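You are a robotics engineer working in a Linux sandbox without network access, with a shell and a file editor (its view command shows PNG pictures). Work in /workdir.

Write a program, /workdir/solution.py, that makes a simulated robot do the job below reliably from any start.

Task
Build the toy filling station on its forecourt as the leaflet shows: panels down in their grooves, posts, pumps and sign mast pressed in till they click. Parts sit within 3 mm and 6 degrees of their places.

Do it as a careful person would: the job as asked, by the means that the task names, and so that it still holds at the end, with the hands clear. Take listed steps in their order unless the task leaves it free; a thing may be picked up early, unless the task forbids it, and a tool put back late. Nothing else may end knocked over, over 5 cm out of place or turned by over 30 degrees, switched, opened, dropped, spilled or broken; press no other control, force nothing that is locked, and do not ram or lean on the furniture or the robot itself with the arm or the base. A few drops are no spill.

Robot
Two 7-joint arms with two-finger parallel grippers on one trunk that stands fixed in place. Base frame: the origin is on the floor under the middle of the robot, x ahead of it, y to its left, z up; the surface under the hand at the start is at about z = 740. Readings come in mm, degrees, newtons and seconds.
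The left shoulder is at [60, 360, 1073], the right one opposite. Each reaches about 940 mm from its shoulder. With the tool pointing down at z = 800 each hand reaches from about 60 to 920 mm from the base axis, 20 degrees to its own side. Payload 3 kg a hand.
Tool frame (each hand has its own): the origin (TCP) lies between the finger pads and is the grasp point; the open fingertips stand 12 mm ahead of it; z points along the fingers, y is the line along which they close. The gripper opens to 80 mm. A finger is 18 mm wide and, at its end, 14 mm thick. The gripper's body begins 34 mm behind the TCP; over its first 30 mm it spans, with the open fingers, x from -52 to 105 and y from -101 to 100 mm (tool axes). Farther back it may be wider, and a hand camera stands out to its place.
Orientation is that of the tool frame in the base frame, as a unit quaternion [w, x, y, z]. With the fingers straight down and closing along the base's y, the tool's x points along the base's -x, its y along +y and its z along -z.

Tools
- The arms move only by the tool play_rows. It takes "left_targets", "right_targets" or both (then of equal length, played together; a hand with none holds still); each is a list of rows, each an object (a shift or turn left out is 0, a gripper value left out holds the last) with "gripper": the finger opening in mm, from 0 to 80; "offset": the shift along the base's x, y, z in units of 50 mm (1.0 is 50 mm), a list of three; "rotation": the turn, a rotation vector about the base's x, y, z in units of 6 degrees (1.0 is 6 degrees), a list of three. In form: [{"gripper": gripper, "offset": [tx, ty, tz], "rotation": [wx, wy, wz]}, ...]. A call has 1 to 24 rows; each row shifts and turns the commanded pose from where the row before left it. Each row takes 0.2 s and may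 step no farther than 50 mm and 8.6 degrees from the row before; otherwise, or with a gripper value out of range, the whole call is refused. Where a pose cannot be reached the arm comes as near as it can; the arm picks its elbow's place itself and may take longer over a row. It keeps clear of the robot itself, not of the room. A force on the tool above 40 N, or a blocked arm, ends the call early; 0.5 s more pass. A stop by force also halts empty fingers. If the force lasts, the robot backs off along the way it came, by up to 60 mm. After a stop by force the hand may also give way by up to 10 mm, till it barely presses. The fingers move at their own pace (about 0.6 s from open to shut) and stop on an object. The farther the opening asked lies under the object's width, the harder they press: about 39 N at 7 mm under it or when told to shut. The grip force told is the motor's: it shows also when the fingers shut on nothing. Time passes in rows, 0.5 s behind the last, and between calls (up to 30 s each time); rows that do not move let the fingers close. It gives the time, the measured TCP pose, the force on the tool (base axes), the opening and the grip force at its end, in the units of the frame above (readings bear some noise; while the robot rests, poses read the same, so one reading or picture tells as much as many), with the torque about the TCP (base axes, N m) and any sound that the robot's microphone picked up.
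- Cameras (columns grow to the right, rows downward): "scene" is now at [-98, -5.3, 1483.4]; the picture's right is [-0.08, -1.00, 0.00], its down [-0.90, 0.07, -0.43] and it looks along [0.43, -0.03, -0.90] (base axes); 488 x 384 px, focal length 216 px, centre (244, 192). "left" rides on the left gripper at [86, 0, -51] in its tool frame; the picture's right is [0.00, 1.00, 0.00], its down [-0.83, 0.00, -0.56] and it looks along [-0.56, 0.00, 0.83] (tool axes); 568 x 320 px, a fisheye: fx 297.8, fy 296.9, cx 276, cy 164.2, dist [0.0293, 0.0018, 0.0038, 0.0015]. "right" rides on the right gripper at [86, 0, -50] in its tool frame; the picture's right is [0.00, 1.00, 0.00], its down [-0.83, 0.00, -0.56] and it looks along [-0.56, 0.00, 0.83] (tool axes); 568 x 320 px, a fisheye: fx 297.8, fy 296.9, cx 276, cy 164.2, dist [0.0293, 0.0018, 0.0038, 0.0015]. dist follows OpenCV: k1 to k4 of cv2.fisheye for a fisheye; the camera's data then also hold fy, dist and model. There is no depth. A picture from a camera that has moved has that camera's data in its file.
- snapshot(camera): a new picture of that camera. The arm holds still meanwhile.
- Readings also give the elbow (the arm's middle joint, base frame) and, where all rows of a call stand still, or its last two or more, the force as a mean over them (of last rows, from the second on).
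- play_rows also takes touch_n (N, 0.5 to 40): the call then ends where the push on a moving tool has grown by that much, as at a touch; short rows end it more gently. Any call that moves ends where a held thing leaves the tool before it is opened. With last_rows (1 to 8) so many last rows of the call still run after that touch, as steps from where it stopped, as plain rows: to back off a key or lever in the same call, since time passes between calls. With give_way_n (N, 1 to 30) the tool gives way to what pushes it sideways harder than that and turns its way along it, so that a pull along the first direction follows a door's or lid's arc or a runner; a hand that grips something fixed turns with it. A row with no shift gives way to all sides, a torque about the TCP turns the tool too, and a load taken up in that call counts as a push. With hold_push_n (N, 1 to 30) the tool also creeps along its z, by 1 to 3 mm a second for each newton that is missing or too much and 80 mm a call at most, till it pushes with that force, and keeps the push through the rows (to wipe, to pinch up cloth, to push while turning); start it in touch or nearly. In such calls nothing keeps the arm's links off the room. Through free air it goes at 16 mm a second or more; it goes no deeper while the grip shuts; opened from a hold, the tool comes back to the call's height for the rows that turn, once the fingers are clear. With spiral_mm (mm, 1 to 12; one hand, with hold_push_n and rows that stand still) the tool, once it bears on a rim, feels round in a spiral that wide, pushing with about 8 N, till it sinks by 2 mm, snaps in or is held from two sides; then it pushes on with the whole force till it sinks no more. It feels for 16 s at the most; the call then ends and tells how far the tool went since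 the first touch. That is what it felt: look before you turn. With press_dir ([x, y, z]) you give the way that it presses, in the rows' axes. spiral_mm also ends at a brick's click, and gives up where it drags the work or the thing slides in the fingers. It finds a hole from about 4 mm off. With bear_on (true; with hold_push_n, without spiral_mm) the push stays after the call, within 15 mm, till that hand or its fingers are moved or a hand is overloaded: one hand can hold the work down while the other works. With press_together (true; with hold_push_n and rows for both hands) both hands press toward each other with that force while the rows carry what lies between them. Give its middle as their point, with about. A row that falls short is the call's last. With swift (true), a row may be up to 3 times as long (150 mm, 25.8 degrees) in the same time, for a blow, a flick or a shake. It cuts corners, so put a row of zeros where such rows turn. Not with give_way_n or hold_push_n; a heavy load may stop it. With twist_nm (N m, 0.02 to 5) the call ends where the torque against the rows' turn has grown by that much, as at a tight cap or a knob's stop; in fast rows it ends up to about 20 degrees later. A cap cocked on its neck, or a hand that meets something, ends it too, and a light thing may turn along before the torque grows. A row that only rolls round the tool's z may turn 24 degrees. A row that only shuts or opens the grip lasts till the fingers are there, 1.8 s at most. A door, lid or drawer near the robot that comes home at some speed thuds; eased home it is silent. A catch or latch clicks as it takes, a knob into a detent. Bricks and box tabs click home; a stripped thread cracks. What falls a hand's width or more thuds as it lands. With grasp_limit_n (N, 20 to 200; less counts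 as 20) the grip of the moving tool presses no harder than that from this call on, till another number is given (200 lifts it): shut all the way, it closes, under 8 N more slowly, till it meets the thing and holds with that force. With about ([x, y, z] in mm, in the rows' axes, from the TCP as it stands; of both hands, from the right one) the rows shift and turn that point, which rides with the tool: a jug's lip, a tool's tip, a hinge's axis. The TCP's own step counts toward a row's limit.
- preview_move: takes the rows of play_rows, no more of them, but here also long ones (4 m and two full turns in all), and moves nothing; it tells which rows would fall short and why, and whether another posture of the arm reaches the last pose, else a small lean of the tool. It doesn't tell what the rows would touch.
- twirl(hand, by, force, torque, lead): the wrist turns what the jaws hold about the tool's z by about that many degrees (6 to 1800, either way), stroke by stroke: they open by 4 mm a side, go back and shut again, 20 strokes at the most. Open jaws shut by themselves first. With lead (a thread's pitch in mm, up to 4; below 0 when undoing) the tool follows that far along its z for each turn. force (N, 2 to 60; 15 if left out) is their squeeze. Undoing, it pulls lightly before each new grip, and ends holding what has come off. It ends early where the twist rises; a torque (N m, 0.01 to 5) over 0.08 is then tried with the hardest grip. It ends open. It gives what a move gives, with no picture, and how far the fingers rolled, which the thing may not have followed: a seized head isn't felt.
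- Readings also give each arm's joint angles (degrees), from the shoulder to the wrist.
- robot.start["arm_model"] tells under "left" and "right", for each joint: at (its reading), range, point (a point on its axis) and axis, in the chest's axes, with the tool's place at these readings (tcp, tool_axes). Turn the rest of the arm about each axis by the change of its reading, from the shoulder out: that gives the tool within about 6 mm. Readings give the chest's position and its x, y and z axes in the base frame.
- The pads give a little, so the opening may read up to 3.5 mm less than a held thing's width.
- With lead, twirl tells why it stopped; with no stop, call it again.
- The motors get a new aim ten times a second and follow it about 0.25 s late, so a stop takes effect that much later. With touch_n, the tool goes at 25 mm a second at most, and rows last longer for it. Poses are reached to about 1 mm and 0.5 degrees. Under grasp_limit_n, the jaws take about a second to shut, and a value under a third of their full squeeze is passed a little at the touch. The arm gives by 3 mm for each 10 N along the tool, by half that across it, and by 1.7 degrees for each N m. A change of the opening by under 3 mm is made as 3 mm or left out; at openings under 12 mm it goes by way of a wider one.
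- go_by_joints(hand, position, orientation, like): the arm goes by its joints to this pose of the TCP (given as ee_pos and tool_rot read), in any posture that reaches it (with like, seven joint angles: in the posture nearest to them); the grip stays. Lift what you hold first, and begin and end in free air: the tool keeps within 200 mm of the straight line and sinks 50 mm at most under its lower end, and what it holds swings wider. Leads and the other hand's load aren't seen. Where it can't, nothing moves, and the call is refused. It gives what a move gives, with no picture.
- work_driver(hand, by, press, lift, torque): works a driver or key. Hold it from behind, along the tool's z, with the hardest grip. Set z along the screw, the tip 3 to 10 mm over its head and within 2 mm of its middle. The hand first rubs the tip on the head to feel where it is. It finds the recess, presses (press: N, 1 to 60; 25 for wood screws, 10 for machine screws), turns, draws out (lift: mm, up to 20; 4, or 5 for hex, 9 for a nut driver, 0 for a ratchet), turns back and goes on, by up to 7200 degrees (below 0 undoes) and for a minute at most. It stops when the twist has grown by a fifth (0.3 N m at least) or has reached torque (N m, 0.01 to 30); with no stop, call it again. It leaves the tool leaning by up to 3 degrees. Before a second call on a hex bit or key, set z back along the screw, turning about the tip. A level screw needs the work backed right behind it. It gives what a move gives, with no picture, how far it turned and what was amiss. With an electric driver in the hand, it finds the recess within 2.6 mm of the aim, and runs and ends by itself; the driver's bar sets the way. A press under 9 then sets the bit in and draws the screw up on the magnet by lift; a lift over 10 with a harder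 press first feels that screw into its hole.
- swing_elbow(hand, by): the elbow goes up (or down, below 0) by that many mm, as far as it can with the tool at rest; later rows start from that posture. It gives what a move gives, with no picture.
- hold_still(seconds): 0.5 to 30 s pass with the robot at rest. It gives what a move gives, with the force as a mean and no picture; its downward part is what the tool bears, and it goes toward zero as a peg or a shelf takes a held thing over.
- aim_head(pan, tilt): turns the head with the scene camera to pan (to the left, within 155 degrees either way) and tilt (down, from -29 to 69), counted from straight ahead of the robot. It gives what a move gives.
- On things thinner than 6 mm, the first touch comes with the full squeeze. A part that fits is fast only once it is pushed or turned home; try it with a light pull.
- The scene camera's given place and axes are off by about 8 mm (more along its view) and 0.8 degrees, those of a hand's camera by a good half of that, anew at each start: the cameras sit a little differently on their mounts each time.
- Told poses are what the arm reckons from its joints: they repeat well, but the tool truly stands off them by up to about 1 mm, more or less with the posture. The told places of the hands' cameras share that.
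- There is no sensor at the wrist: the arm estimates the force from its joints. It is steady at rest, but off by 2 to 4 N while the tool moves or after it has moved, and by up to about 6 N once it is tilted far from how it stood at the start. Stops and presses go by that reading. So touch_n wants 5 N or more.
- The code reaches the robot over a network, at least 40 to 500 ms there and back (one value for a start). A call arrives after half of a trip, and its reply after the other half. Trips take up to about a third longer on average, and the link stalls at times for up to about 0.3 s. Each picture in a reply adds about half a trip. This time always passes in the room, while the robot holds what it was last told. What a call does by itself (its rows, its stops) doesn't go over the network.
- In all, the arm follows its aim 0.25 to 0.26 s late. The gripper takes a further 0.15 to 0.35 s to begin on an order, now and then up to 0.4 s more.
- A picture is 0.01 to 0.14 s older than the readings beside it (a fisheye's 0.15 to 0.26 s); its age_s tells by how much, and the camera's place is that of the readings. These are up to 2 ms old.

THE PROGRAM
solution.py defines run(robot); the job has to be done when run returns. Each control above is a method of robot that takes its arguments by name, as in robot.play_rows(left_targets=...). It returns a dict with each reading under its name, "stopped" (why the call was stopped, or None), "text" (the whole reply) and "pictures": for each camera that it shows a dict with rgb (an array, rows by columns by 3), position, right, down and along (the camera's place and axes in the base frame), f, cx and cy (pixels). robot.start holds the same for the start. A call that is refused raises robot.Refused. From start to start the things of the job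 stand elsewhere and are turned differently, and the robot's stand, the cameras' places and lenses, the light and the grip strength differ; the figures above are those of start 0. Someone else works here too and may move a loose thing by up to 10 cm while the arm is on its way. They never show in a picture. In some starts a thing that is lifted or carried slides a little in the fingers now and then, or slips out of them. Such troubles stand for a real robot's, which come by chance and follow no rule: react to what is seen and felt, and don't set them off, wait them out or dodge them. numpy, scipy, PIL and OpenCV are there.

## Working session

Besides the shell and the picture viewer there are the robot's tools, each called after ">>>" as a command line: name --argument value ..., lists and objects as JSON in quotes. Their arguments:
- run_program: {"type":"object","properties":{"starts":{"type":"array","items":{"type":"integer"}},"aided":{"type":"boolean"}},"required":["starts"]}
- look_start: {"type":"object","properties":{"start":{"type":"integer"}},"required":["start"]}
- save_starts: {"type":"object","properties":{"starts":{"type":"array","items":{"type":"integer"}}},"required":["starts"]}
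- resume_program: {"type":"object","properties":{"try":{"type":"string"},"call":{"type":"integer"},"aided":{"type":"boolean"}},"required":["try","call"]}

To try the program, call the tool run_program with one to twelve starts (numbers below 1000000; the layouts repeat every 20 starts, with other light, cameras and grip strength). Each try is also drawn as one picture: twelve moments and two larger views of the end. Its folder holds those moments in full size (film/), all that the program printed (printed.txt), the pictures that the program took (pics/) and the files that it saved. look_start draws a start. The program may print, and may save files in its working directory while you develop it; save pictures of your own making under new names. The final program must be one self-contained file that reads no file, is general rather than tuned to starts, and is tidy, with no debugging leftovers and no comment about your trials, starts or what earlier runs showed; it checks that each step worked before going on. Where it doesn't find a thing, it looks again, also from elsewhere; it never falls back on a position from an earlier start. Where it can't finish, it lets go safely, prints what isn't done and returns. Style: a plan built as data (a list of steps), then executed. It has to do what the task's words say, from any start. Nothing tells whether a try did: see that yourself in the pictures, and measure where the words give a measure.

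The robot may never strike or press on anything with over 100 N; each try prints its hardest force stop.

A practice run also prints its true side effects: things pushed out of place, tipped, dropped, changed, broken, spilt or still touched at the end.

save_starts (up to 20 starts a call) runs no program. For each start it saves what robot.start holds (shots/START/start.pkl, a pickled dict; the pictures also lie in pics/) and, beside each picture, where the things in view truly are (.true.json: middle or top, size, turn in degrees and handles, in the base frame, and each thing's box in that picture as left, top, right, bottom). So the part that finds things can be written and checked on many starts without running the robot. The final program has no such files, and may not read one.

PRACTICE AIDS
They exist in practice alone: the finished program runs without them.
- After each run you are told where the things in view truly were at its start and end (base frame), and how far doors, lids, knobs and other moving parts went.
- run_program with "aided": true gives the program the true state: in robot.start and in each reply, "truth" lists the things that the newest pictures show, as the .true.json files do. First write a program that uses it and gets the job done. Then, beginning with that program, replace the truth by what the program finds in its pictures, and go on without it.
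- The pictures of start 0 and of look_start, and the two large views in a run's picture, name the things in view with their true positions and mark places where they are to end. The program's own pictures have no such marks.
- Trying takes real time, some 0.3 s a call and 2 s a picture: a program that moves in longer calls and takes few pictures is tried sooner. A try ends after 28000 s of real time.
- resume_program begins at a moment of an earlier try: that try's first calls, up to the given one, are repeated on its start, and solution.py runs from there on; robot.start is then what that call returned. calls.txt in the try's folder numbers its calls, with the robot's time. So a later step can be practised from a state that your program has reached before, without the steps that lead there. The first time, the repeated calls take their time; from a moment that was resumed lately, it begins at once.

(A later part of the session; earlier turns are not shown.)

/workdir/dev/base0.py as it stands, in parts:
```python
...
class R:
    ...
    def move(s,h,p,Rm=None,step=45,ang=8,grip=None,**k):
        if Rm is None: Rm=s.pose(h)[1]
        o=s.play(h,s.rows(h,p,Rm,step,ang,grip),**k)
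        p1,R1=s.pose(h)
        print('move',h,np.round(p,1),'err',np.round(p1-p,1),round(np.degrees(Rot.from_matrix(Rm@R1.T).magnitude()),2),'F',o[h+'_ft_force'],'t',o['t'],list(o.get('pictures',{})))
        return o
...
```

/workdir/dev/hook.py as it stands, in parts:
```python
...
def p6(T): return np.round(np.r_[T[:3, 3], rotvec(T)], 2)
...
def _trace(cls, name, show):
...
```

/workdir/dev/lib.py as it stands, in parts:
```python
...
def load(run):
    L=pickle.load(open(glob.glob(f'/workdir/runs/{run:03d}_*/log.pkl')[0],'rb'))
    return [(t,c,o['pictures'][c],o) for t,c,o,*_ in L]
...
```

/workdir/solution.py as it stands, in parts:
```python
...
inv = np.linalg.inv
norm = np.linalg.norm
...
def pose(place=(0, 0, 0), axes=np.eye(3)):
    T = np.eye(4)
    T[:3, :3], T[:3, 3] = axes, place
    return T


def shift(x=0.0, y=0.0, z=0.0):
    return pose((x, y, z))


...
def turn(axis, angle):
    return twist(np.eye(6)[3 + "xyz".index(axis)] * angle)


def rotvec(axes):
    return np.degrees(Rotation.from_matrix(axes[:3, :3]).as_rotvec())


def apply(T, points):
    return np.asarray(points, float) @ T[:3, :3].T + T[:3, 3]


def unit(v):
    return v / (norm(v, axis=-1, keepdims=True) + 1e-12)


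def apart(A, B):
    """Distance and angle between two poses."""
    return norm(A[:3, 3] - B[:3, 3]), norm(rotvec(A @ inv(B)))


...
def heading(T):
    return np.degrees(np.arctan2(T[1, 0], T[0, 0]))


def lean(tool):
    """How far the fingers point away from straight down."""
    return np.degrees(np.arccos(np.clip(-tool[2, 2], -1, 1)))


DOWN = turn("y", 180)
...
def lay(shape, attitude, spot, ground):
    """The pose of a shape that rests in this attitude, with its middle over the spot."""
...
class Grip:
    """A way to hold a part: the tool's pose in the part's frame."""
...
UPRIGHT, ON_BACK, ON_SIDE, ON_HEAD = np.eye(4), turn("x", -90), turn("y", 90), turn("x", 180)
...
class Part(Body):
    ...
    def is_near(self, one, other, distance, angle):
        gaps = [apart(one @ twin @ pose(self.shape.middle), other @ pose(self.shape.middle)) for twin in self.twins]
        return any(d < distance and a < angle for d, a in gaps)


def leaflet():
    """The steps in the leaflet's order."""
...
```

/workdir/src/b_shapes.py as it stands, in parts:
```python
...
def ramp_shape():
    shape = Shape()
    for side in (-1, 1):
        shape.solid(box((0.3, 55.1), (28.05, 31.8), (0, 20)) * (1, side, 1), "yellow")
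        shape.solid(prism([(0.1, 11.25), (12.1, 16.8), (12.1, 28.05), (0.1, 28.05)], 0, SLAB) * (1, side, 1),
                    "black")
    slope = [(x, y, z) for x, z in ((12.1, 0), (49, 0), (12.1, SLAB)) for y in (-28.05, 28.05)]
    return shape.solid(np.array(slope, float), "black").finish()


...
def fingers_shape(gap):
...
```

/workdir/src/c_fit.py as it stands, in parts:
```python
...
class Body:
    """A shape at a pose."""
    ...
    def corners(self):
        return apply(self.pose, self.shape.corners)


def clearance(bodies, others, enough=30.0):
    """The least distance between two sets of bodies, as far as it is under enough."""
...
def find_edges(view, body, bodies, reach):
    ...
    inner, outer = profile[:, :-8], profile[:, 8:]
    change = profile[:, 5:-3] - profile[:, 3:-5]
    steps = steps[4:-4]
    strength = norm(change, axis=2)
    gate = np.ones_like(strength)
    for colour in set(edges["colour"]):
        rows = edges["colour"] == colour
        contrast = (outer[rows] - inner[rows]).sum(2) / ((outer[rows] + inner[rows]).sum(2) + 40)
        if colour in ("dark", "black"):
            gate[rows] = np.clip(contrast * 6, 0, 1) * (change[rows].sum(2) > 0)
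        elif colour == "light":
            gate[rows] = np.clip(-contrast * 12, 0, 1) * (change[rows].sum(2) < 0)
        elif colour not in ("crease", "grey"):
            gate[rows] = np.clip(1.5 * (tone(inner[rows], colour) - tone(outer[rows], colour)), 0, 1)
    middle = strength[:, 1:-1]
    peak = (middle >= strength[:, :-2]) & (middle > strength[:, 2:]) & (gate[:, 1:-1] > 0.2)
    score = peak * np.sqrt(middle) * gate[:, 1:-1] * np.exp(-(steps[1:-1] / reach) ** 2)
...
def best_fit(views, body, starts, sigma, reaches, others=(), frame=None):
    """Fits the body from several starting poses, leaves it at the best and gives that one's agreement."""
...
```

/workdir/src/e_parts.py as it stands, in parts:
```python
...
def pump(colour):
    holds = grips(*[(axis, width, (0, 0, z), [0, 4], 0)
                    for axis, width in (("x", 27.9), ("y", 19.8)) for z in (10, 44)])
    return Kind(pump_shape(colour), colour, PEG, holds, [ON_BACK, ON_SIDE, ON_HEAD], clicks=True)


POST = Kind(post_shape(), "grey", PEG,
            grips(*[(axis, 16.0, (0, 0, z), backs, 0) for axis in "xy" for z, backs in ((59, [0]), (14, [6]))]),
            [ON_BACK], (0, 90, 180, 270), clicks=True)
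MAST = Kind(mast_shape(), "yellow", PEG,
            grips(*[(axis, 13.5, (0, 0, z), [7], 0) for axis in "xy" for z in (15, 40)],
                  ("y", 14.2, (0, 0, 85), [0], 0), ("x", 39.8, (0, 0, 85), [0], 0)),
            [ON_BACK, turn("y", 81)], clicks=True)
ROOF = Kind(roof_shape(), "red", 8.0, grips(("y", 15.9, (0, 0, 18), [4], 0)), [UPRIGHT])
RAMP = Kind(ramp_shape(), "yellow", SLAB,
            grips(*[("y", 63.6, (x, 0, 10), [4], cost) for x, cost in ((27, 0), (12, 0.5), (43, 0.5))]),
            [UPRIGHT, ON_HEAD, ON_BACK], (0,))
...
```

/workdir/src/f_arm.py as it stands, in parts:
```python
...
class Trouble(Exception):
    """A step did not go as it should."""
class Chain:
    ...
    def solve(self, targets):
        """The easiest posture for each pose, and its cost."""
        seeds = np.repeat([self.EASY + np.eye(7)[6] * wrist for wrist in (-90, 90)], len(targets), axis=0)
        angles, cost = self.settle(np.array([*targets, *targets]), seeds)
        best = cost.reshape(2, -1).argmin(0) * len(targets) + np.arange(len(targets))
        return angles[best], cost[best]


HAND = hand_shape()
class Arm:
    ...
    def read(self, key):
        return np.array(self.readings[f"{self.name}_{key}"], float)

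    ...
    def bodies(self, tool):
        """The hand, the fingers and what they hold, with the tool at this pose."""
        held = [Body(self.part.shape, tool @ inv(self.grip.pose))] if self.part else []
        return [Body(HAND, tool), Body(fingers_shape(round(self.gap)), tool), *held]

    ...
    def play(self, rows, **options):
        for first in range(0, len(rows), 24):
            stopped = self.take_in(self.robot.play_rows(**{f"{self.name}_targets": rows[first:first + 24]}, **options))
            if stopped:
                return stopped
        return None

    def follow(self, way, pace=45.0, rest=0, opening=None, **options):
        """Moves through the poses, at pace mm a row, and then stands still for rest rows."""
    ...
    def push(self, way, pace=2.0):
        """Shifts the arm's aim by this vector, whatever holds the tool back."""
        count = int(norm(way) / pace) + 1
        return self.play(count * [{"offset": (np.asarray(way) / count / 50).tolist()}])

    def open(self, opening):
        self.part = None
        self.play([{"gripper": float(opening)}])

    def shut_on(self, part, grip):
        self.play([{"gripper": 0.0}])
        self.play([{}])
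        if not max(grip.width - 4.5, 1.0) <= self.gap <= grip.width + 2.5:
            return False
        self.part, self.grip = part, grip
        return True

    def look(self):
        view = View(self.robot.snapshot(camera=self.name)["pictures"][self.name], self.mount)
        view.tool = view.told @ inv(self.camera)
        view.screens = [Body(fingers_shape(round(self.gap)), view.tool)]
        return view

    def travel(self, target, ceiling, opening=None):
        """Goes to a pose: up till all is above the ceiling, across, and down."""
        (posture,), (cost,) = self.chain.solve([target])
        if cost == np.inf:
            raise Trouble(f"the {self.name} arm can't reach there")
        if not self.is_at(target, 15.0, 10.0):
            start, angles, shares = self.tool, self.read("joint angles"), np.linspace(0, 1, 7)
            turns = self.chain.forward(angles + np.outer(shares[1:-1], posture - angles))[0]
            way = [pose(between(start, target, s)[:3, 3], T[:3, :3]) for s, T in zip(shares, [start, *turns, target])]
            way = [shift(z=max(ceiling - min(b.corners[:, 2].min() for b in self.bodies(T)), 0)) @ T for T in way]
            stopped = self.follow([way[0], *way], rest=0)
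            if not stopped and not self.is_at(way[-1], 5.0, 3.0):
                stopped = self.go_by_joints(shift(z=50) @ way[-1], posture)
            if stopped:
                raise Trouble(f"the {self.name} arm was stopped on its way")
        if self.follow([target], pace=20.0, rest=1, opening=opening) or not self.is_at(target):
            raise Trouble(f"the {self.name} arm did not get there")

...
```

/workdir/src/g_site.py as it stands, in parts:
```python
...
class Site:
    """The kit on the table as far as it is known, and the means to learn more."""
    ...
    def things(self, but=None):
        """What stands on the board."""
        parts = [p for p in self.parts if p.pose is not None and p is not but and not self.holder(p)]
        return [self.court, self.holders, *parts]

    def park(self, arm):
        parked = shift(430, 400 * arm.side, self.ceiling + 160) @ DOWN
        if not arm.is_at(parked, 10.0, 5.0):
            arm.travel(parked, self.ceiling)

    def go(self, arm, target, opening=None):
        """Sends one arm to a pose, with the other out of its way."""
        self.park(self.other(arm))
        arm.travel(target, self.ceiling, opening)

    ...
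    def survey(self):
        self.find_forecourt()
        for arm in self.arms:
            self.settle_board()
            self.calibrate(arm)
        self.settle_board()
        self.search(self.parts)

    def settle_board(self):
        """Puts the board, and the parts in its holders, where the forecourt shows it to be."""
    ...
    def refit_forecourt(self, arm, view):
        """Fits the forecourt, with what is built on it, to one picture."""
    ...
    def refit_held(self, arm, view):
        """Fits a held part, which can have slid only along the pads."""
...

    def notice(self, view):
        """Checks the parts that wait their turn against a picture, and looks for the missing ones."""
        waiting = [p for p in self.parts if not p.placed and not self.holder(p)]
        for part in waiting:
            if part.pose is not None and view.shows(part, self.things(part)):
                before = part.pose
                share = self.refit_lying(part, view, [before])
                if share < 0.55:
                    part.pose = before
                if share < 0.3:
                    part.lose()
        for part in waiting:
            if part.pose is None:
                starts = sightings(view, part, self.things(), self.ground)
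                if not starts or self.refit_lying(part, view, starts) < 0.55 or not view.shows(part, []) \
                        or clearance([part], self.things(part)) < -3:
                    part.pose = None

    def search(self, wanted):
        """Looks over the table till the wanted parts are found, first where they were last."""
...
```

View /tmp/m.png

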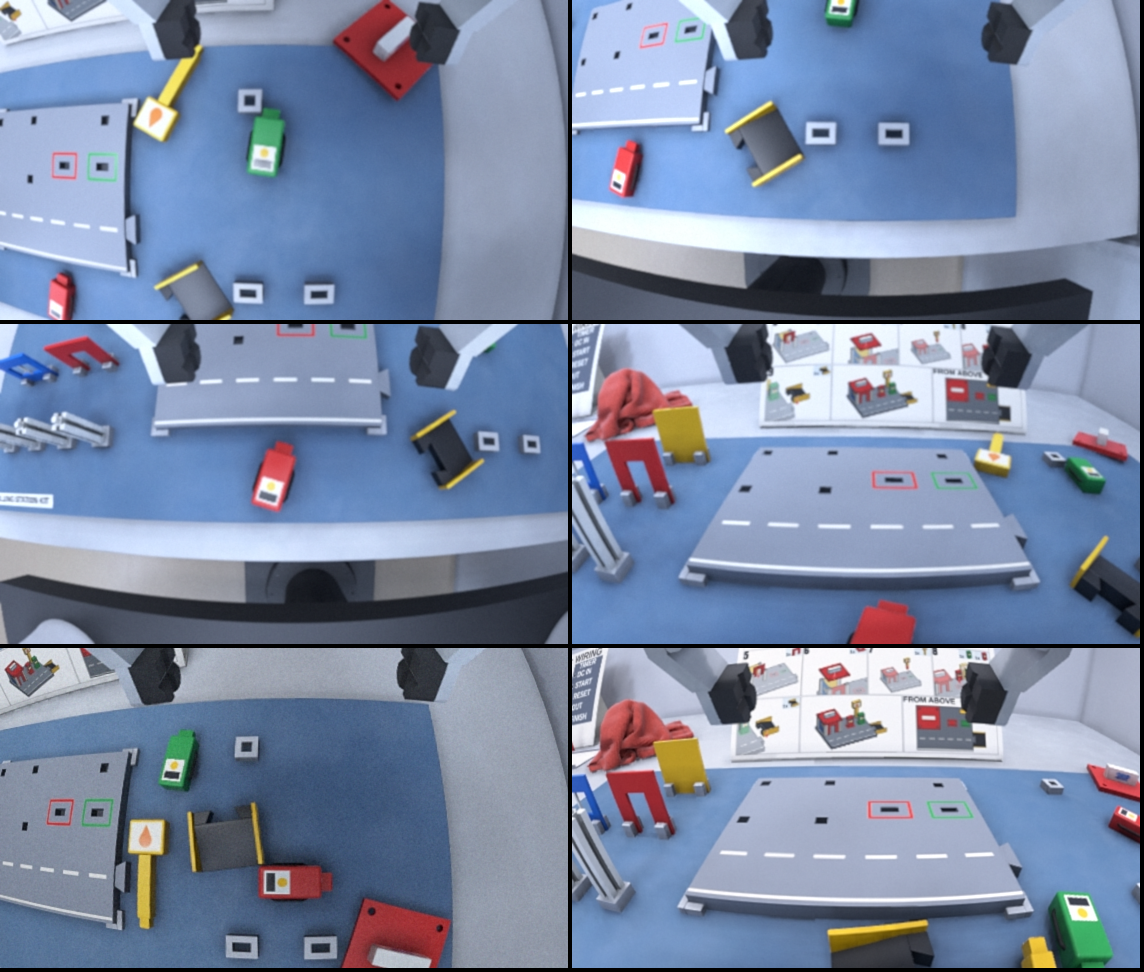

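```bash
cd /workdir; python - <<'E'
s=open('src/b_shapes.py').read()
s=s.replace('''* (1, side, 1),
                    "black")''','''* (1, side, 1), "grey")''').replace('"black"','"grey"')
open('src/b_shapes.py','w').write(s)
s=open('src/c_fit.py').read()
s=s.replace('if colour in ("dark", "black"):','if colour == "dark":')
open('src/c_fit.py','w').write(s)
s=open('src/f_arm.py').read()
s=s.replace('pace=20.0, rest=1','pace=20.0, rest=2').replace('self.follow([way[0], *way], rest=0)','self.follow([way[0], *way])')
open('src/f_arm.py','w').write(s)
E
cat > src/h_route.py <<'E'
# ---------------------------------------------------------------- choosing grips

HOVER = 55.0


class Hold:
    """An arm's grip on a part at some pose, with the cost of the posture and the grip."""

    def __init__(self, arm, grip, at, cost=0.0):
        self.arm, self.grip, self.at, self.cost = arm, grip, at, cost
        self.tool = at @ grip.pose
        self.crowding, self.opening = None, min(grip.width + 14, 80)


def holds(arm, grips, poses):
    """The grips that the arm can reach from above, on a part at any of the poses."""
    found = [Hold(arm, g, at) for at in poses for g in grips if lean(at @ g.pose) < 42]
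    if found:
        for hold, cost in zip(found, arm.chain.solve([h.tool for h in found])[1]):
            hold.cost = cost + hold.grip.cost + (lean(hold.tool) / 20) ** 2
    return [h for h in found if h.cost < 12]


def crowding(site, part, hold):
    """The cost of how near the hand comes to things, on its way to the hold and away; inf if it hits."""
    if hold.crowding is not None:
        return hold.crowding
    hold.crowding, things = np.inf, site.things(part)
    itself = Body(part.shape, hold.at)
    near = [hold.tool @ shift(z=-back) for back in (0, 15, 35, HOVER)]
    stations = near + [shift(z=up) @ hold.tool for up in (12, 30)]
    for some in (stations[:1], stations):
        hands = [Body(HAND, tool) for tool in some]
        hand = min(clearance(hands, [*things, site.ground], 12.0), clearance(hands[:1], [itself], 12.0) + 3)
        if hand < 3:
            return np.inf
    fingers = []
    for spare, cost in ((14, 0.0), (7, 0.5)):
        opening = min(max(hold.grip.width + spare, 13), 80)
        wide = [Body(fingers_shape(round(opening)), tool) for tool in stations]
        shut = [Body(fingers_shape(round(hold.grip.width)), hold.tool)]
        least = min(clearance(wide + shut, things, 5.0), clearance(wide[:len(near)], [itself], 5.0) + 2)
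        if least > 0.7 and clearance(wide[:1], [site.ground], 5.0) > 0.7:
            fingers.append((cost + 0.4 * (5 - min(least, 5)), opening))
    if fingers:
        cost, hold.opening = min(fingers)
        hold.crowding = cost + 0.2 * (12 - hand) + 0.1 * (10 - clearance(hands, [site.backdrop], 10.0))
    return hold.crowding


def meeting(site, part, giver, taker):
    """The cost of passing the part from one hold to the other, and its pose for that."""
    pointing = {hold.arm: hold.grip.pose[:3, 2] for hold in (giver, taker)}
    if not -0.9 < pointing[site.left] @ pointing[site.right] < 0.6:
        return np.inf, None
    least = 15.0
    for one, two in ((giver, taker), (taker, giver)):
        fixed = [Body(HAND, one.grip.pose), Body(fingers_shape(round(one.grip.width)), one.grip.pose)]
        for back in (0, 25):
            tool = two.grip.pose @ shift(z=-back)
            moving = [Body(HAND, tool), Body(fingers_shape(round(min(two.grip.width + 14, 80))), tool)]
            least = clearance(fixed, moving, least)
            if least < 4:
                return np.inf, None
    up, left = -unit(pointing[site.left] + pointing[site.right]), unit(pointing[site.right] - pointing[site.left])
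    upright = inv(pose(part.shape.middle, np.column_stack([np.cross(left, up), left, up])))
    poses, costs = [], []
    for (x, cost), swing, tilt in itertools.product(((170, 0.0), (60, 0.3)), (0, -30, 30), (0, -25, -45)):
        at = turn("z", swing) @ turn("y", tilt) @ upright
        at = shift(*apply(site.ground.pose, (x, -20, 0))[:2]) @ at
        lowest = min(Body(HAND, at @ hold.grip.pose).corners[:, 2].min() for hold in (giver, taker))
        poses.append(shift(z=site.ceiling - min(lowest, -part.shape.radius)) @ at)
        costs.append(cost)
    for hold in (giver, taker):
        costs = costs + hold.arm.chain.solve([at @ hold.grip.pose for at in poses])[1]
    return 3 + costs.min() + 0.15 * (15 - least), poses[costs.argmin()]


def route(site, part):
    """The best way to get a part to its place: the hold that takes it, the one that puts it down,
    and its pose for a hand-over between them, or None where one hand does both."""
    goals = [site.court.pose @ part.place @ twin for twin in part.twins]
    holder = site.holder(part)
    if holder:
        takes = [Hold(holder, holder.grip, part.pose)]
        takes[0].crowding = 0.0
    else:
        takes = [hold for arm in site.arms for hold in holds(arm, part.grips, [part.pose])]
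    puts = [hold for arm in site.arms for hold in holds(arm, [arm.grip] if arm is holder else part.grips, goals)]
    pairs = [(take.cost + put.cost, take, put) for take in takes for put in puts if take.arm is not put.arm]
    pairs = [(cost + 3, take, put) for cost, take, put in pairs]
    pairs += [(take.cost + put.cost + apart(take.tool, put.tool)[1] / 200, take, put)
              for take in takes for put in puts if take.arm is put.arm and take.grip is put.grip]
    least, best, meetings = np.inf, None, 0
    for cost, take, put in sorted(pairs, key=lambda pair: pair[0]):
        if cost >= least or (best and meetings > 60):
            break
        for hold in (take, put):
            cost += crowding(site, part, hold) if cost < least else 0
        at = None
        if cost < least and take.arm is not put.arm:
            extra, at = meeting(site, part, take, put)
            cost, meetings = cost + extra - 3, meetings + (at is not None)
        if cost < least:
            least, best = cost, (take, put, at)
    if not best:
        raise Trouble("no way was found to hold it")
    return best


E
cat > src/i_job.py <<'E'
# ---------------------------------------------------------------- doing the steps

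def take(site, part, hold):
    """Picks the part up, unless a close look shows that it lies otherwise than was thought."""
    arm = hold.arm
    site.go(arm, hold.tool @ shift(z=-HOVER), hold.opening)
    site.notice(arm.look())
    if part.pose is None or not part.is_near(part.pose, hold.at, 5, 5):
        return
    fresh = Hold(arm, hold.grip, part.pose)
    if crowding(site, part, fresh) == np.inf:
        return
    arm.follow([fresh.tool @ shift(z=-25)], pace=8.0, opening=fresh.opening)
    if arm.follow([fresh.tool], pace=5.0, touch_n=12) or not arm.shut_on(part, hold.grip):
        arm.open(fresh.opening)
        arm.follow([fresh.tool @ shift(z=-HOVER)], pace=10.0)
        raise Trouble("the fingers did not get hold of it")
    arm.grip = Grip(centred(inv(fresh.at) @ arm.tool, hold.grip.pose), hold.grip.width)
    arm.follow([shift(z=20) @ arm.tool], pace=5.0)
    arm.follow([shift(z=HOVER) @ arm.tool], pace=15.0, rest=2)
    if site.refit_held(arm, arm.look()) < 0.35:
        raise Trouble("it doesn't sit in the fingers as it should")


def centred(grip, planned):
    """A grip as it is once the pads have squared the part between them."""
    off = inv(planned) @ grip
    return planned @ shift(off[0, 3], 0, off[2, 3]) @ turn("y", rotvec(off)[1])


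def pass_on(site, part, giver, taker, at):
    """Passes the held part to the other hand."""
    old, new = giver.arm, taker.arm
    site.park(new)
    new.travel(at @ taker.grip.pose @ shift(z=-170), site.ceiling, min(taker.grip.width + 14, 80))
    old.travel(at @ old.grip.pose, site.ceiling)
    new.follow([part.pose @ taker.grip.pose @ shift(z=-HOVER + 10)], pace=20.0, rest=2)
    seen = site.refit_offered(old, new)
    if new.follow([seen @ taker.grip.pose], pace=5.0, touch_n=10) or not new.shut_on(part, taker.grip):
        new.open(min(taker.grip.width + 14, 80))
        new.follow([new.tool @ shift(z=-170)], pace=15.0)
        raise Trouble("the other hand did not get hold of it")
    new.grip = Grip(centred(inv(seen) @ new.tool, taker.grip.pose), taker.grip.width)
    old.open(min(old.grip.width + 14, 80))
    old.follow([old.tool @ shift(z=-30), old.tool @ shift(z=-150)], pace=15.0)
    new.play([{}])
    if site.refit_held(new, new.look()) < 0.35:
        raise Trouble("it doesn't sit in the fingers as it should")


def put(site, part, hold):
    """Brings the held part into its place and presses it home."""
    arm = hold.arm
    place = inv(site.court.pose) @ hold.at

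    def above(height):
        return site.court.pose @ place @ shift(z=height) @ arm.grip.pose

    def height():
        return (inv(site.court.pose @ place) @ part.pose)[2, 3]

    site.go(arm, above(part.lead + 18))
    for attempt in range(5):
        view = arm.look()
        site.refit_held(arm, view)
        site.refit_forecourt(arm, view)
        arm.follow([above(part.lead + 8)], pace=4.0)
        arm.follow([above(part.lead + 2)], pace=3.0)
        stopped = arm.follow([above(part.lead - 4)], pace=2.0, touch_n=8)
        trace("enter", part, arm, height(), above(height()), stopped)
        if height() > part.lead - 2.2 and attempt:
            arm.play([{}], hold_push_n=8, spiral_mm=3, press_dir=[0, 0, -1])
            trace("spiral", part, arm, height(), above(height()), arm.readings["text"][:300])
        if height() < part.lead - 2.2:
            break
        arm.follow([above(part.lead + 14)], pace=4.0, rest=2)
    else:
        raise Trouble("it would not enter its place")
    arm.heard = ""
    stopped = arm.follow([shift(z=1.5 - height()) @ arm.tool], pace=4.0, touch_n=15)
    trace("down", part, arm, height(), above(height()), stopped)
    start, aim = height(), 0.0
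    for step in (7.0, 2.5, 2.5, 2.0) if part.clicks else (3.5,):
        stopped = arm.push((0, 0, -step))
        aim -= step
        trace("press", part, arm, height(), above(height()), stopped)
        if stopped or "snap" in arm.heard:
            break
    if not stopped:
        arm.push((0, 0, height() - start - aim - 0.5))
    arm.open(hold.opening)
    part.placed = True
    arm.follow([arm.tool @ shift(z=-20)], pace=5.0)
    arm.follow([arm.tool @ shift(z=20 - HOVER)], pace=12.0, rest=2)
    part.pose = site.court.pose @ place
    view = arm.look()
    site.refit_forecourt(arm, view)
    share = best_fit([view], part, [part.pose], (2, 2, 3, 2, 2, 2), (6, 4, 2), site.things(part))
    print("   sits", round(share, 2), p6(inv(site.court.pose @ place) @ part.pose))
    part.pose = site.court.pose @ place


def trace(what, part, arm, height, target, note):
    print("   ", what, f"h={height:.1f}", "off", (arm.tool - target)[:2, 3], rotvec(arm.tool @ inv(target)), "F", arm.read("ft_force"), "gap", arm.gap, note or "")


def do_step(site, part):
    """Gets one part into its place, taking up the work again after a mishap."""
    for _ in range(14):
        try:
            site.search([part])
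            if part.pose is None:
                raise Trouble("it was not found")
            first, last, at = route(site, part)
            if not site.holder(part):
                take(site, part, first)
            elif at is not None:
                pass_on(site, part, first, last, at)
            else:
                put(site, part, last)
                return True
        except Trouble as trouble:
            print(f"{part.name}: {trouble}")
    return False


def run(robot):
    plan = leaflet()
    site = Site(robot, plan)
    site.survey()
    for part in plan:
        print(part.name, site.left.readings["t"])
        if not do_step(site, part):
            break
    for arm in site.arms:
        site.park(arm)
E
python - <<'E'
s=open('/workdir/src/g_site.py').read()
s=s.replace('''    def notice(self, view):''','''    def refit_offered(self, giver, taker):
        """Gives the pose of a held part as the other hand sees it."""
        part = giver.part
        own, view = giver.look(), taker.look()
        self.refit_held(giver, own)
        view.screens += giver.bodies(own.tool)[:2]
        if best_fit([view], part, [part.pose], (1.5, 1.5, 1.5, 0.7, 0.7, 0.7), (8, 5, 3, 2), (), shift(*part.middle)) < 0.35:
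            raise Trouble("the other hand doesn't see it")
        return part.pose

    def notice(self, view):''')
open('/workdir/src/g_site.py','w').write(s)
E
cat > dev/trace1.py <<'E'
_trace(Site, 'refit_lying', lambda r, s, p, v, st: f'{p.name} {r:.2f} n={len(st)} {p.middle} d={norm(p.middle-v.pose[:3,3]):.0f}' if r<0.6 or len(st)>1 else '')
_trace(Site, 'refit_forecourt', lambda r, s, a, v: f'{r:.2f} {p6(inv(a.forecourt)@s.court.pose)}')
_trace(Site, 'calibrate', lambda r, s, a: f'{a.name} {p6(a.mount)} {p6(a.forecourt)}')
_trace(Site, 'refit_offered', lambda r, s, g, t: f'{p6(inv(g.tool @ inv(g.grip.pose)) @ r)}')
_rh = Site.refit_held
def _refit_held(s, arm, view):
    g = arm.grip.pose; r = _rh(s, arm, view)
    print(f'   [{LOG.n}] held {r:.2f} moved {p6(inv(arm.grip.pose) @ g)} gap {arm.gap}')
    return r
Site.refit_held = _refit_held
def _hs(h): return f'{h.arm.name} w{h.grip.width} at{np.round(h.grip.pose[:3,3])} z{np.round(h.tool[:3,2],1)} yaw{heading(h.tool@DOWN):.0f} c{h.cost:.1f}+{h.crowding:.1f}'
_rt = route
def route(site, part):
    t = _time.process_time(); r = _rt(site, part)
    print(f'   [{LOG.n}] route {_time.process_time()-t:.1f}s', _hs(r[0]) if not site.holder(part) else '', '->', _hs(r[1]), '' if r[2] is None else f'meet {apply(r[2], part.shape.middle)}')
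    return r
E
cat > dev/build.sh <<'E'
cd /workdir; cat src/*.py dev/hook.py dev/trace1.py $@ > solution.py; python -c "import solution"
E
cat > dev/t_plan.py <<'E'
exec(open('/workdir/dev/lib.py').read())
import json,time,sys
class Fake:
    def __init__(s,st): s.start=st
def mksite(n):
    st=pickle.load(open(f'/workdir/shots/{n}/start.pkl','rb'))
    T={x['name']:x for x in json.load(open(f'/workdir/shots/{n}/pics/000_scene.true.json'))['things']}
    site=Site(Fake(st),leaflet()); b=T['filling station kit board']['centre']
    site.court.pose=shift(b[0]+15,b[1]+20,762)@turn('z',-90); site.settle_board()
    for p,nm in zip(site.parts[7:],('red shop roof','yellow sign mast','red toy fuel pump','green toy fuel pump','black toy ramp')):
        t=T[nm]; att=turn('z',t['yaw'])
        if t['tilt']>45: att=turn('z',t['yaw']+180)@ON_BACK if t['foot_top_z'][1]<773 else turn('z',t['yaw'])@ON_SIDE
        p.pose=lay(p.shape,att,np.array(t['centre']),site.ground)
    return site
def hs(h): return f'{h.arm.name[0]} w{h.grip.width} at{np.round(h.grip.pose[:3,3])} lean{lean(h.tool):.0f} yaw{heading(h.tool@DOWN):.0f} c{h.cost:.1f}+{h.crowding:.1f}'
if __name__=='__main__':
  for n in map(int,sys.argv[2:]):
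    site=mksite(n); print('start',n)
    for i,p in enumerate(site.parts):
        t=time.time()
        if i>=int(sys.argv[1]):
          try:
            a,b,at=route(site,p); print(f' {p.name:12s}{time.time()-t:4.1f}s',hs(a),'->',hs(b),'' if at is None else 'meet %.1f %s'%(meeting(site,p,a,b)[0],np.round(apply(at,p.shape.middle))))
          except Trouble as e: print(' ',p.name,'FAIL',e,round(time.time()-t,1))
        p.pose=site.court.pose@p.place; p.placed=True
E
sh dev/build.sh; python dev/t_plan.py 0 0 1
```

```text
start 0
 post 1       0.8s r w16.0 at[ 0.  0. 59.] lean0 yaw90 c0.1+0.0 -> r w16.0 at[ 0.  0. 59.] lean0 yaw90 c0.1+0.0 
 post 2       0.9s r w16.0 at[ 0.  0. 59.] lean0 yaw90 c0.2+0.0 -> r w16.0 at[ 0.  0. 59.] lean0 yaw90 c0.1+0.0 
 post 3       0.8s r w16.0 at[ 0.  0. 59.] lean0 yaw90 c0.3+0.0 -> r w16.0 at[ 0.  0. 59.] lean0 yaw90 c0.1+0.0 
 post 4       0.8s r w16.0 at[ 0.  0. 59.] lean0 yaw90 c0.4+0.0 -> r w16.0 at[ 0.  0. 59.] lean0 yaw90 c0.1+0.0 
 yellow wall  0.3s l w4.0 at[ 0.  0. 60.] lean0 yaw-90 c0.1+0.0 -> l w4.0 at[ 0.  0. 60.] lean0 yaw-90 c0.1+0.0 
 blue window  0.4s r w4.0 at[ 0.  0. 60.] lean0 yaw90 c0.4+0.0 -> r w4.0 at[ 0.  0. 60.] lean0 yaw180 c0.1+0.0 
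 red door     0.3s r w4.0 at[ 0.  0. 60.] lean0 yaw90 c0.2+0.0 -> r w4.0 at[ 0.  0. 60.] lean0 yaw90 c0.1+0.0 
 roof         0.3s r w15.9 at[ 0.  0. 22.] lean0 yaw171 c0.3+0.4 -> r w15.9 at[ 0.  0. 22.] lean0 yaw90 c0.1+0.4 
 sign mast    5.7s r w13.5 at[ 0. -7. 40.] lean0 yaw112 c0.1+1.4 -> l w39.8 at[ 0.  0. 85.] lean10 yaw-180 c0.4+0.0 meet 3.6 [ 435. -180.  934.]
  red pump FAIL no way was found to hold it 3.8
 green pump   4.8s l w27.9 at[ 0. -4. 10.] lean0 yaw-10 c0.6+0.0 -> r w27.9 at[ 0.  0. 48.] lean0 yaw-180 c0.5+1.2 meet 4.1 [435. -70. 926.]
 ramp         0.4s l w63.6 at[27.  0. 14.] lean0 yaw-175 c0.2+0.0 -> l w63.6 at[27.  0. 14.] lean0 yaw-90 c0.1+0.1 
start 1
 post 1       0.8s l w16.0 at[ 0.  0. 59.] lean0 yaw-90 c0.1+0.0 -> l w16.0 at[ 0.  0. 59.] lean0 yaw-90 c0.3+0.0 
 post 2       0.7s l w16.0 at[ 0.  0. 59.] lean0 yaw-90 c0.1+0.0 -> l w16.0 at[ 0.  0. 59.] lean0 yaw-90 c0.5+0.0 
 post 3       0.8s l w16.0 at[ 0.  0. 59.] lean0 yaw-90 c0.1+0.0 -> l w16.0 at[ 0.  0. 59.] lean0 yaw-90 c0.1+0.0 
 post 4       0.7s l w16.0 at[ 0.  0. 59.] lean0 yaw-90 c0.1+0.0 -> l w16.0 at[ 0.  0. 59.] lean0 yaw-90 c0.2+0.0 
 yellow wall  0.3s l w4.0 at[ 0.  0. 60.] lean0 yaw-90 c0.3+0.0 -> l w4.0 at[ 0.  0. 60.] lean0 yaw-90 c0.4+0.0 
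 blue window  0.4s l w4.0 at[ 0.  0. 60.] lean0 yaw-90 c0.1+0.0 -> l w4.0 at[ 0.  0. 60.] lean0 yaw0 c0.2+0.0 
 red door     0.3s l w4.0 at[ 0.  0. 60.] lean0 yaw-90 c0.1+0.0 -> l w4.0 at[ 0.  0. 60.] lean0 yaw-90 c0.2+0.0 
 roof         1.1s r w15.9 at[-1.  0. 22.] lean20 yaw72 c1.2+1.4 -> r w15.9 at[-1.  0. 22.] lean20 yaw90 c3.2+1.4 
  sign mast FAIL no way was found to hold it 1.9
 red pump     3.1s r w27.9 at[ 0. -4. 10.] lean0 yaw90 c0.5+0.0 -> l w19.8 at[ 1.  0. 48.] lean10 yaw90 c1.8+1.3 meet 4.9 [ 685. -130.  927.]
  green pump FAIL no way was found to hold it 0.8
 ramp         0.3s r w63.6 at[27.  0. 14.] lean0 yaw8 c0.2+0.0 -> r w63.6 at[27.  0. 14.] lean0 yaw90 c0.1+0.1 
```

```bash
cd /workdir; python - <<'E'
s=open('src/h_route.py').read()
s=s.replace('''            hold.cost = cost + hold.grip.cost + (lean(hold.tool) / 20) ** 2
''','''            across = max(50 - arm.side * hold.tool[1, 3], 0)
            hold.cost = cost + hold.grip.cost + (lean(hold.tool) / 20) ** 2 + (across / 170) ** 2
''')
open('src/h_route.py','w').write(s)
E
cat > /tmp/d.py <<'E'
__name__='x'
exec(open('/workdir/dev/t_plan.py').read())
for n,k in ((0,9),(1,8),(1,10)):
    site=mksite(n)
    for p in site.parts[:k]: p.pose=site.court.pose@p.place; p.placed=True
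    p=site.parts[k]; print('==',n,p.name)
    for nm,poses in (('take',[p.pose]),('put',[site.court.pose@p.place])):
        for arm in site.arms:
            H=holds(arm,p.grips,poses); ok=sorted([h for h in H if crowding(site,p,h)<np.inf],key=lambda h:h.cost+h.crowding)
            print(nm,arm.name,len(H),len(ok)); 
            for h in ok[:5]: print('    ',hs(h))
E
python /tmp/d.py
```

```text
== 0 red pump
take left 52 7
     l w19.8 at[ 0.  0. 10.] lean0 yaw93 c4.0+0.6
     l w19.8 at[-4.  0. 10.] lean0 yaw93 c4.4+0.5
     l w19.8 at[ 0.  0. 44.] lean0 yaw93 c4.9+0.0
     l w19.8 at[-4.  0. 11.] lean10 yaw93 c5.0+0.0
     l w19.8 at[-4.  0. 44.] lean0 yaw93 c5.3+0.0
take right 72 14
     r w19.8 at[ 0.  0. 44.] lean0 yaw93 c0.1+0.0
     r w19.8 at[-4.  0. 44.] lean0 yaw93 c0.5+0.0
     r w19.8 at[ 0.  0. 10.] lean0 yaw93 c0.1+0.6
     r w19.8 at[-4.  0. 11.] lean10 yaw93 c0.8+0.0
     r w19.8 at[-4.  0. 45.] lean10 yaw93 c0.8+0.0
put left 144 3
     l w19.8 at[ 0.  0. 44.] lean0 yaw90 c2.2+1.1
     l w19.8 at[ 0.  0. 48.] lean0 yaw90 c2.6+0.8
     l w19.8 at[-1.  0. 48.] lean10 yaw90 c2.2+1.3
put right 144 3
     r w19.8 at[ 0.  0. 44.] lean0 yaw90 c0.1+1.1
     r w19.8 at[ 0.  0. 48.] lean0 yaw90 c0.5+0.8
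     r w19.8 at[-1.  0. 48.] lean10 yaw90 c0.7+1.3
== 1 sign mast
take left 32 0
take right 48 0
put left 42 15
     l w39.8 at[ 0.  0. 85.] lean20 yaw0 c1.8+0.0
     l w39.8 at[ 0.  0. 85.] lean20 yaw-180 c1.8+0.0
     l w39.8 at[ 0.  0. 85.] lean30 yaw-180 c3.0+0.0
     l w39.8 at[ 0.  0. 85.] lean30 yaw0 c3.0+0.0
     l w39.8 at[ 0.  0. 85.] lean10 yaw0 c3.4+0.0
put right 66 25
     r w39.8 at[ 0.  0. 85.] lean10 yaw0 c0.6+0.0
     r w39.8 at[ 0.  0. 85.] lean10 yaw-180 c0.6+0.0
     r w14.2 at[ 0.  0. 85.] lean10 yaw90 c0.6+0.0
     r w14.2 at[ 0.  0. 85.] lean0 yaw90 c0.8+0.0
     r w39.8 at[ 0.  0. 85.] lean0 yaw0 c0.9+0.0
== 1 green pump
take left 8 0
take right 44 0
put left 82 17
     l w27.9 at[ 0. -1. 48.] lean10 yaw-180 c1.4+0.9
     l w27.9 at[ 0. -1. 48.] lean10 yaw0 c1.3+1.3
     l w27.9 at[ 0.  0. 48.] lean0 yaw-180 c1.7+1.2
     l w27.9 at[ 0.  0. 44.] lean10 yaw-180 c1.0+1.9
     l w27.9 at[ 0.  0. 44.] lean0 yaw-180 c1.3+1.7
put right 110 18
     r w27.9 at[ 0. -1. 48.] lean10 yaw-180 c0.9+0.9
     r w27.9 at[ 0.  0. 48.] lean0 yaw-180 c0.7+1.2
     r w27.9 at[ 0.  0. 44.] lean0 yaw-180 c0.3+1.7
     r w27.9 at[ 0. -1. 48.] lean10 yaw0 c0.9+1.3
     r w27.9 at[ 0.  0. 44.] lean10 yaw-180 c0.5+1.9
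```

```bash
cd /workdir; python - <<'E'
s=open('src/e_parts.py').read()
s=s.replace('(0, 0, z), [0, 4], 0)','(0, 0, z), [0, 4, 8], 0)')
s=s.replace('(14, [6])','(14, [6, 9])')
s=s.replace('[7], 0) for axis in "xy" for z in (15, 40)]','[7, 10], 0) for axis in "xy" for z in (6, 17, 28, 39, 50)]')
s=s.replace('(0, 0, 18), [4], 0)','(0, 0, 18), [4, 7], 0)').replace('(x, 0, 10), [4], cost)','(x, 0, 10), [4, 7], cost)')
open('src/e_parts.py','w').write(s)
E
cat > /tmp/d.py <<'E'
__name__='x'
exec(open('/workdir/dev/t_plan.py').read())
for n,k in ((0,9),):
    site=mksite(n)
    for p in site.parts[:k]: p.pose=site.court.pose@p.place; p.placed=True
    p=site.parts[k]; print('==',n,p.name)
    ok=lambda H: sorted([h for h in H if crowding(site,p,h)<np.inf],key=lambda h:h.cost+h.crowding)
    T=ok(holds(site.right,p.grips,[p.pose])); P=ok(holds(site.left,p.grips,[site.court.pose@p.place@t for t in p.twins]))
    for t in T[:12]:
        print(hs(t),t.grip.pose[:3,0].round(1),[round(meeting(site,p,t,q)[0],1) for q in P],[round(clearance([Body(HAND,t.grip.pose)],[Body(HAND,q.grip.pose)])) for q in P])
E
python /tmp/d.py
```

```text
== 0 red pump
r w19.8 at[ 0.  0. 44.] lean0 yaw93 c0.1+0.0 [-0.  0.  1.] [inf, inf, inf, inf, inf, inf, inf, inf, inf, inf] [-6, -7, -7, -6, -4, -17, -7, -6, -15, -7]
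r w19.8 at[-4.  0. 44.] lean0 yaw93 c0.5+0.0 [-0.  0.  1.] [inf, inf, inf, inf, inf, inf, inf, inf, inf, inf] [-6, -3, -3, -6, -2, -17, -3, -5, -17, -4]
r w19.8 at[ 0.  0. 10.] lean0 yaw93 c0.1+0.6 [-0.  0.  1.] [inf, inf, inf, inf, inf, inf, inf, inf, inf, inf] [-11, -7, -7, -11, -11, -12, -7, -11, -15, -7]
r w19.8 at[-4.  0. 11.] lean10 yaw93 c0.8+0.0 [ 0.2 -0.   1. ] [inf, inf, inf, inf, inf, inf, inf, inf, inf, inf] [-13, -10, -13, -13, -11, -15, -16, -13, -15, -11]
r w19.8 at[-4.  0. 45.] lean10 yaw93 c0.8+0.0 [ 0.2 -0.   1. ] [inf, inf, inf, inf, inf, inf, inf, inf, inf, inf] [-16, -17, -17, -12, -6, -17, -17, -12, -16, -5]
r w19.8 at[-8.  0. 44.] lean0 yaw93 c0.9+0.0 [-0.  0.  1.] [inf, inf, inf, inf, inf, inf, inf, inf, inf, inf] [-6, -1, 1, -5, -4, -15, 1, -5, -15, -3]
r w19.8 at[-4.  0. 10.] lean0 yaw93 c0.5+0.5 [-0.  0.  1.] [inf, inf, inf, inf, inf, inf, inf, inf, inf, inf] [-11, -3, -3, -11, -11, -11, -3, -11, -11, -7]
r w19.8 at[-8.  0. 11.] lean10 yaw93 c1.2+0.0 [ 0.2 -0.   1. ] [inf, inf, inf, inf, inf, inf, inf, inf, inf, inf] [-10, -9, -10, -11, -11, -12, -13, -11, -12, -11]
r w19.8 at[-8.  0. 45.] lean10 yaw93 c1.2+0.0 [ 0.2 -0.   1. ] [inf, inf, inf, inf, inf, inf, inf, inf, inf, inf] [-14, -14, -15, -12, -5, -17, -15, -8, -16, -5]
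r w19.8 at[-8.  0. 10.] lean0 yaw93 c0.9+0.5 [-0.  0.  1.] [inf, inf, inf, inf, inf, inf, inf, inf, inf, inf] [-11, 1, 1, -11, -8, -12, 1, -11, -12, -7]
r w19.8 at[-4.  0. 45.] lean20 yaw93 c1.6+0.0 [ 0.3 -0.   0.9] [inf, inf, inf, inf, inf, inf, inf, inf, inf, inf] [-20, -20, -17, -17, -12, -29, -16, -17, -25, -12]
r w19.8 at[-4.  0. 11.] lean20 yaw93 c1.6+0.0 [ 0.3 -0.   0.9] [inf, inf, inf, inf, inf, inf, inf, inf, inf, inf] [-18, -18, -21, -21, -17, -30, -21, -21, -29, -16]
```

```bash
cd /workdir; sed -i "s/else turn('z',t\['yaw'\])@ON_SIDE/else turn('z',t['yaw']+180)@ON_SIDE/" dev/t_plan.py; sh dev/build.sh; python dev/t_plan.py 7 0 1 2 3 4 5 6 7 8 9 2>&1 | cut -c1-190
```

```text
start 0
 roof         0.5s r w15.9 at[ 0.  0. 25.] lean0 yaw171 c0.6+0.0 -> r w15.9 at[ 0.  0. 25.] lean0 yaw90 c0.7+0.0 
 sign mast    9.1s r w13.5 at[  0. -10.  50.] lean0 yaw112 c0.4+0.6 -> l w39.8 at[ 0.  0. 85.] lean0 yaw-180 c0.9+0.0 meet 4.2 [435. -70. 934.]
 red pump     7.3s r w19.8 at[-4.  0. 10.] lean0 yaw93 c0.5+0.0 -> l w19.8 at[ 0.  0. 48.] lean0 yaw90 c2.6+0.8 meet 4.1 [435. -70. 926.]
 green pump  10.7s l w27.9 at[ 0. -4. 10.] lean0 yaw-10 c2.4+0.0 -> r w27.9 at[ 0.  0. 52.] lean0 yaw-180 c0.9+0.6 meet 4.1 [435. -70. 926.]
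 ramp         0.6s r w63.6 at[27.  0. 14.] lean0 yaw5 c0.3+0.0 -> r w63.6 at[27.  0. 14.] lean0 yaw90 c0.2+0.1 
start 1
 roof         1.9s r w15.9 at[-2.  0. 25.] lean20 yaw72 c1.5+0.3 -> r w15.9 at[-2.  0. 25.] lean20 yaw90 c4.2+0.3 
 sign mast    9.2s l w13.5 at[ 0. -7.  6.] lean0 yaw1 c1.2+0.7 -> r w39.8 at[ 0.  0. 85.] lean10 yaw-180 c0.6+0.0 meet 3.5 [ 685. -130.  934.]
 red pump     6.7s r w27.9 at[ 0. -8.  9.] lean10 yaw90 c1.2+0.0 -> l w19.8 at[ 1.  0. 52.] lean10 yaw90 c2.3+1.2 meet 3.6 [ 685. -130.  933.]
  green pump FAIL no way was found to hold it 5.7
 ramp         0.6s r w63.6 at[27.  0. 14.] lean0 yaw8 c0.2+0.0 -> r w63.6 at[27.  0. 14.] lean0 yaw90 c0.1+0.1 
start 2
 roof         0.4s r w15.9 at[ 0.  0. 25.] lean0 yaw124 c0.5+0.0 -> r w15.9 at[ 0.  0. 25.] lean0 yaw90 c1.4+0.0 
 sign mast    7.8s r w13.5 at[ 0. -7.  6.] lean0 yaw95 c0.1+0.0 -> l w14.2 at[ 0.  0. 85.] lean0 yaw-90 c0.6+0.0 meet 3.5 [ 585. -130.  941.]
 red pump     6.7s r w27.9 at[ 0. -8.  9.] lean10 yaw-134 c1.5+0.0 -> l w19.8 at[ 1.  0. 52.] lean10 yaw90 c1.9+1.2 meet 3.6 [ 585. -130.  933.]
 green pump   6.6s r w27.9 at[ 0. -4. 10.] lean0 yaw92 c0.5+0.0 -> l w27.9 at[ 0.  0. 52.] lean0 yaw-180 c1.3+0.6 meet 3.5 [ 585. -130.  926.]
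 ramp         0.6s r w63.6 at[27.  0. 14.] lean0 yaw-81 c0.8+0.0 -> r w63.6 at[27.  0. 14.] lean0 yaw90 c0.1+0.1 
start 3
 roof         0.5s r w15.9 at[ 0.  0. 25.] lean0 yaw-21 c0.5+0.0 -> r w15.9 at[ 0.  0. 25.] lean0 yaw90 c0.5+0.0 
 sign mast    7.9s r w13.5 at[ 0. -7.  6.] lean0 yaw50 c0.2+0.0 -> l w14.2 at[ 0.  0. 85.] lean0 yaw-90 c1.5+0.0 meet 3.6 [ 485. -230.  941.]
 red pump     6.1s r w27.9 at[ 0. -8. 10.] lean0 yaw148 c0.9+0.7 -> l w19.8 at[ 0.  0. 44.] lean0 yaw90 c3.2+1.1 meet 4.5 [ 485. -230.  923.]
 green pump   8.0s r w27.9 at[ 0. -4. 10.] lean0 yaw-166 c1.0+0.0 -> l w27.9 at[ 0.  0. 52.] lean0 yaw-180 c2.3+0.6 meet 3.6 [ 485. -230.  926.]
 ramp         0.6s r w63.6 at[27.  0. 14.] lean0 yaw-159 c2.5+0.0 -> r w63.6 at[27.  0. 14.] lean0 yaw90 c0.2+0.1 
start 4
 roof         0.4s r w15.9 at[ 0.  0. 25.] lean0 yaw14 c0.5+0.0 -> r w15.9 at[ 0.  0. 25.] lean0 yaw90 c0.8+0.0 
 sign mast    8.5s r w13.5 at[ 0. -7.  6.] lean0 yaw136 c0.2+0.0 -> l w14.2 at[ 0.  0. 85.] lean0 yaw-90 c0.9+0.0 meet 3.6 [ 485. -180.  941.]
 red pump     8.8s l w27.9 at[ 0. -8.  9.] lean10 yaw5 c2.6+0.0 -> r w19.8 at[ 0.  0. 48.] lean0 yaw90 c0.5+0.8 meet 3.8 [ 485. -180.  932.]
 green pump   8.2s r w27.9 at[ 0. -8. 13.] lean20 yaw-176 c2.4+1.0 -> l w27.9 at[ 0.  0. 52.] lean0 yaw-180 c1.7+0.6 meet 3.8 [ 485. -180.  913.]
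  ramp FAIL no way was found to hold it 3.6
start 5
 roof         0.6s r w15.9 at[ 0.  0. 25.] lean0 yaw112 c0.4+2.4 -> r w15.9 at[ 0.  0. 25.] lean0 yaw90 c1.3+0.0 
 sign mast    8.0s r w13.5 at[ 0. -7.  6.] lean0 yaw77 c0.9+0.0 -> l w14.2 at[ 0.  0. 85.] lean0 yaw-90 c0.4+0.0 meet 3.6 [ 485. -130.  941.]
 red pump     7.8s l w27.9 at[ 0. -8.  9.] lean10 yaw-129 c1.4+0.0 -> r w19.8 at[ 0.  0. 48.] lean0 yaw90 c0.6+0.8 meet 3.8 [ 485. -130.  932.]
  green pump FAIL no way was found to hold it 7.4
 ramp         0.5s r w63.6 at[27.  0. 14.] lean0 yaw-7 c0.2+0.0 -> r w63.6 at[27.  0. 14.] lean0 yaw90 c0.1+0.1 
start 6
 roof         0.5s r w15.9 at[ 0.  0. 25.] lean0 yaw64 c0.4+0.6 -> r w15.9 at[ 0.  0. 25.] lean0 yaw90 c0.5+0.0 
 sign mast    9.4s l w13.5 at[-7.  0. 40.] lean10 yaw87 c2.3+0.0 -> r w14.2 at[ 0.  0. 85.] lean0 yaw90 c0.0+0.0 meet 3.4 [ 485. -230.  934.]
 red pump     6.9s r w27.9 at[ 0. -8.  9.] lean10 yaw37 c1.4+0.0 -> l w19.8 at[ 0.  0. 48.] lean0 yaw90 c3.6+0.8 meet 3.8 [ 485. -230.  932.]
 green pump   9.0s l w27.9 at[ 0. -4. 10.] lean0 yaw-13 c2.8+0.0 -> r w27.9 at[ 0.  0. 52.] lean0 yaw-180 c0.9+0.6 meet 3.6 [ 485. -230.  926.]
 ramp         2.0s r w63.6 at[43.  0. 14.] lean0 yaw97 c0.7+2.2 -> r w63.6 at[43.  0. 14.] lean0 yaw-90 c0.9+0.0 
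start 7
 roof         0.7s r w15.9 at[ 0.  0. 25.] lean0 yaw135 c0.4+3.8 -> r w15.9 at[ 0.  0. 25.] lean0 yaw90 c1.9+0.0 
 sign mast    7.8s r w13.5 at[ 0. -7. 50.] lean0 yaw153 c0.1+0.1 -> l w39.8 at[ 0.  0. 85.] lean0 yaw0 c0.1+0.0 meet 3.9 [435. -80. 934.]
 red pump     8.4s l w27.9 at[ 0. -8.  9.] lean10 yaw163 c1.3+0.0 -> r w19.8 at[ 0.  0. 48.] lean0 yaw90 c0.9+0.8 meet 3.9 [435. -80. 932.]
 green pump   7.0s r w27.9 at[ 0. -4. 10.] lean0 yaw172 c0.5+0.0 -> l w27.9 at[ 0.  0. 52.] lean0 yaw-180 c1.0+0.6 meet 3.8 [435. -80. 926.]
 ramp         0.6s r w63.6 at[27.  0. 14.] lean0 yaw121 c0.5+0.0 -> r w63.6 at[27.  0. 14.] lean0 yaw90 c0.1+0.1 
start 8
 roof         0.6s r w15.9 at[-1.  0. 25.] lean10 yaw178 c0.8+0.0 -> r w15.9 at[-1.  0. 25.] lean10 yaw90 c1.6+0.0 
 sign mast   10.8s l w13.5 at[ 0. -7. 50.] lean0 yaw-117 c0.6+1.0 -> r w39.8 at[ 0.  0. 85.] lean0 yaw0 c0.2+0.0 meet 3.7 [ 585. -130.  934.]
 red pump     6.1s l w27.9 at[ 0. -8.  9.] lean10 yaw-42 c1.3+0.0 -> r w19.8 at[ 0.  0. 48.] lean0 yaw90 c0.7+0.8 meet 3.6 [ 585. -130.  932.]
  green pump FAIL no way was found to hold it 10.5
 ramp         0.5s r w63.6 at[27.  0. 14.] lean0 yaw36 c0.1+0.0 -> r w63.6 at[27.  0. 14.] lean0 yaw90 c0.1+0.1 
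start 9
 roof         0.5s r w15.9 at[ 0.  0. 25.] lean0 yaw174 c0.9+0.0 -> r w15.9 at[ 0.  0. 25.] lean0 yaw90 c1.9+0.0 
 sign mast    7.3s r w13.5 at[ 0. -7. 17.] lean0 yaw-174 c0.2+0.0 -> l w14.2 at[ 0.  0. 85.] lean0 yaw-90 c0.1+0.0 meet 3.6 [485. -80. 934.]
 red pump     7.9s l w27.9 at[ 0. -8.  9.] lean10 yaw-54 c1.5+0.0 -> r w19.8 at[ 0.  0. 48.] lean0 yaw90 c0.9+0.8 meet 3.8 [485. -80. 932.]
 green pump   9.1s r w27.9 at[ 0. -8.  9.] lean10 yaw-21 c1.3+0.0 -> l w27.9 at[ 0.  0. 52.] lean0 yaw-180 c1.0+0.6 meet 3.7 [485. -80. 932.]
 ramp         0.5s r w63.6 at[27.  0. 14.] lean0 yaw119 c0.1+0.0 -> r w63.6 at[27.  0. 14.] lean0 yaw90 c0.1+0.1 
```

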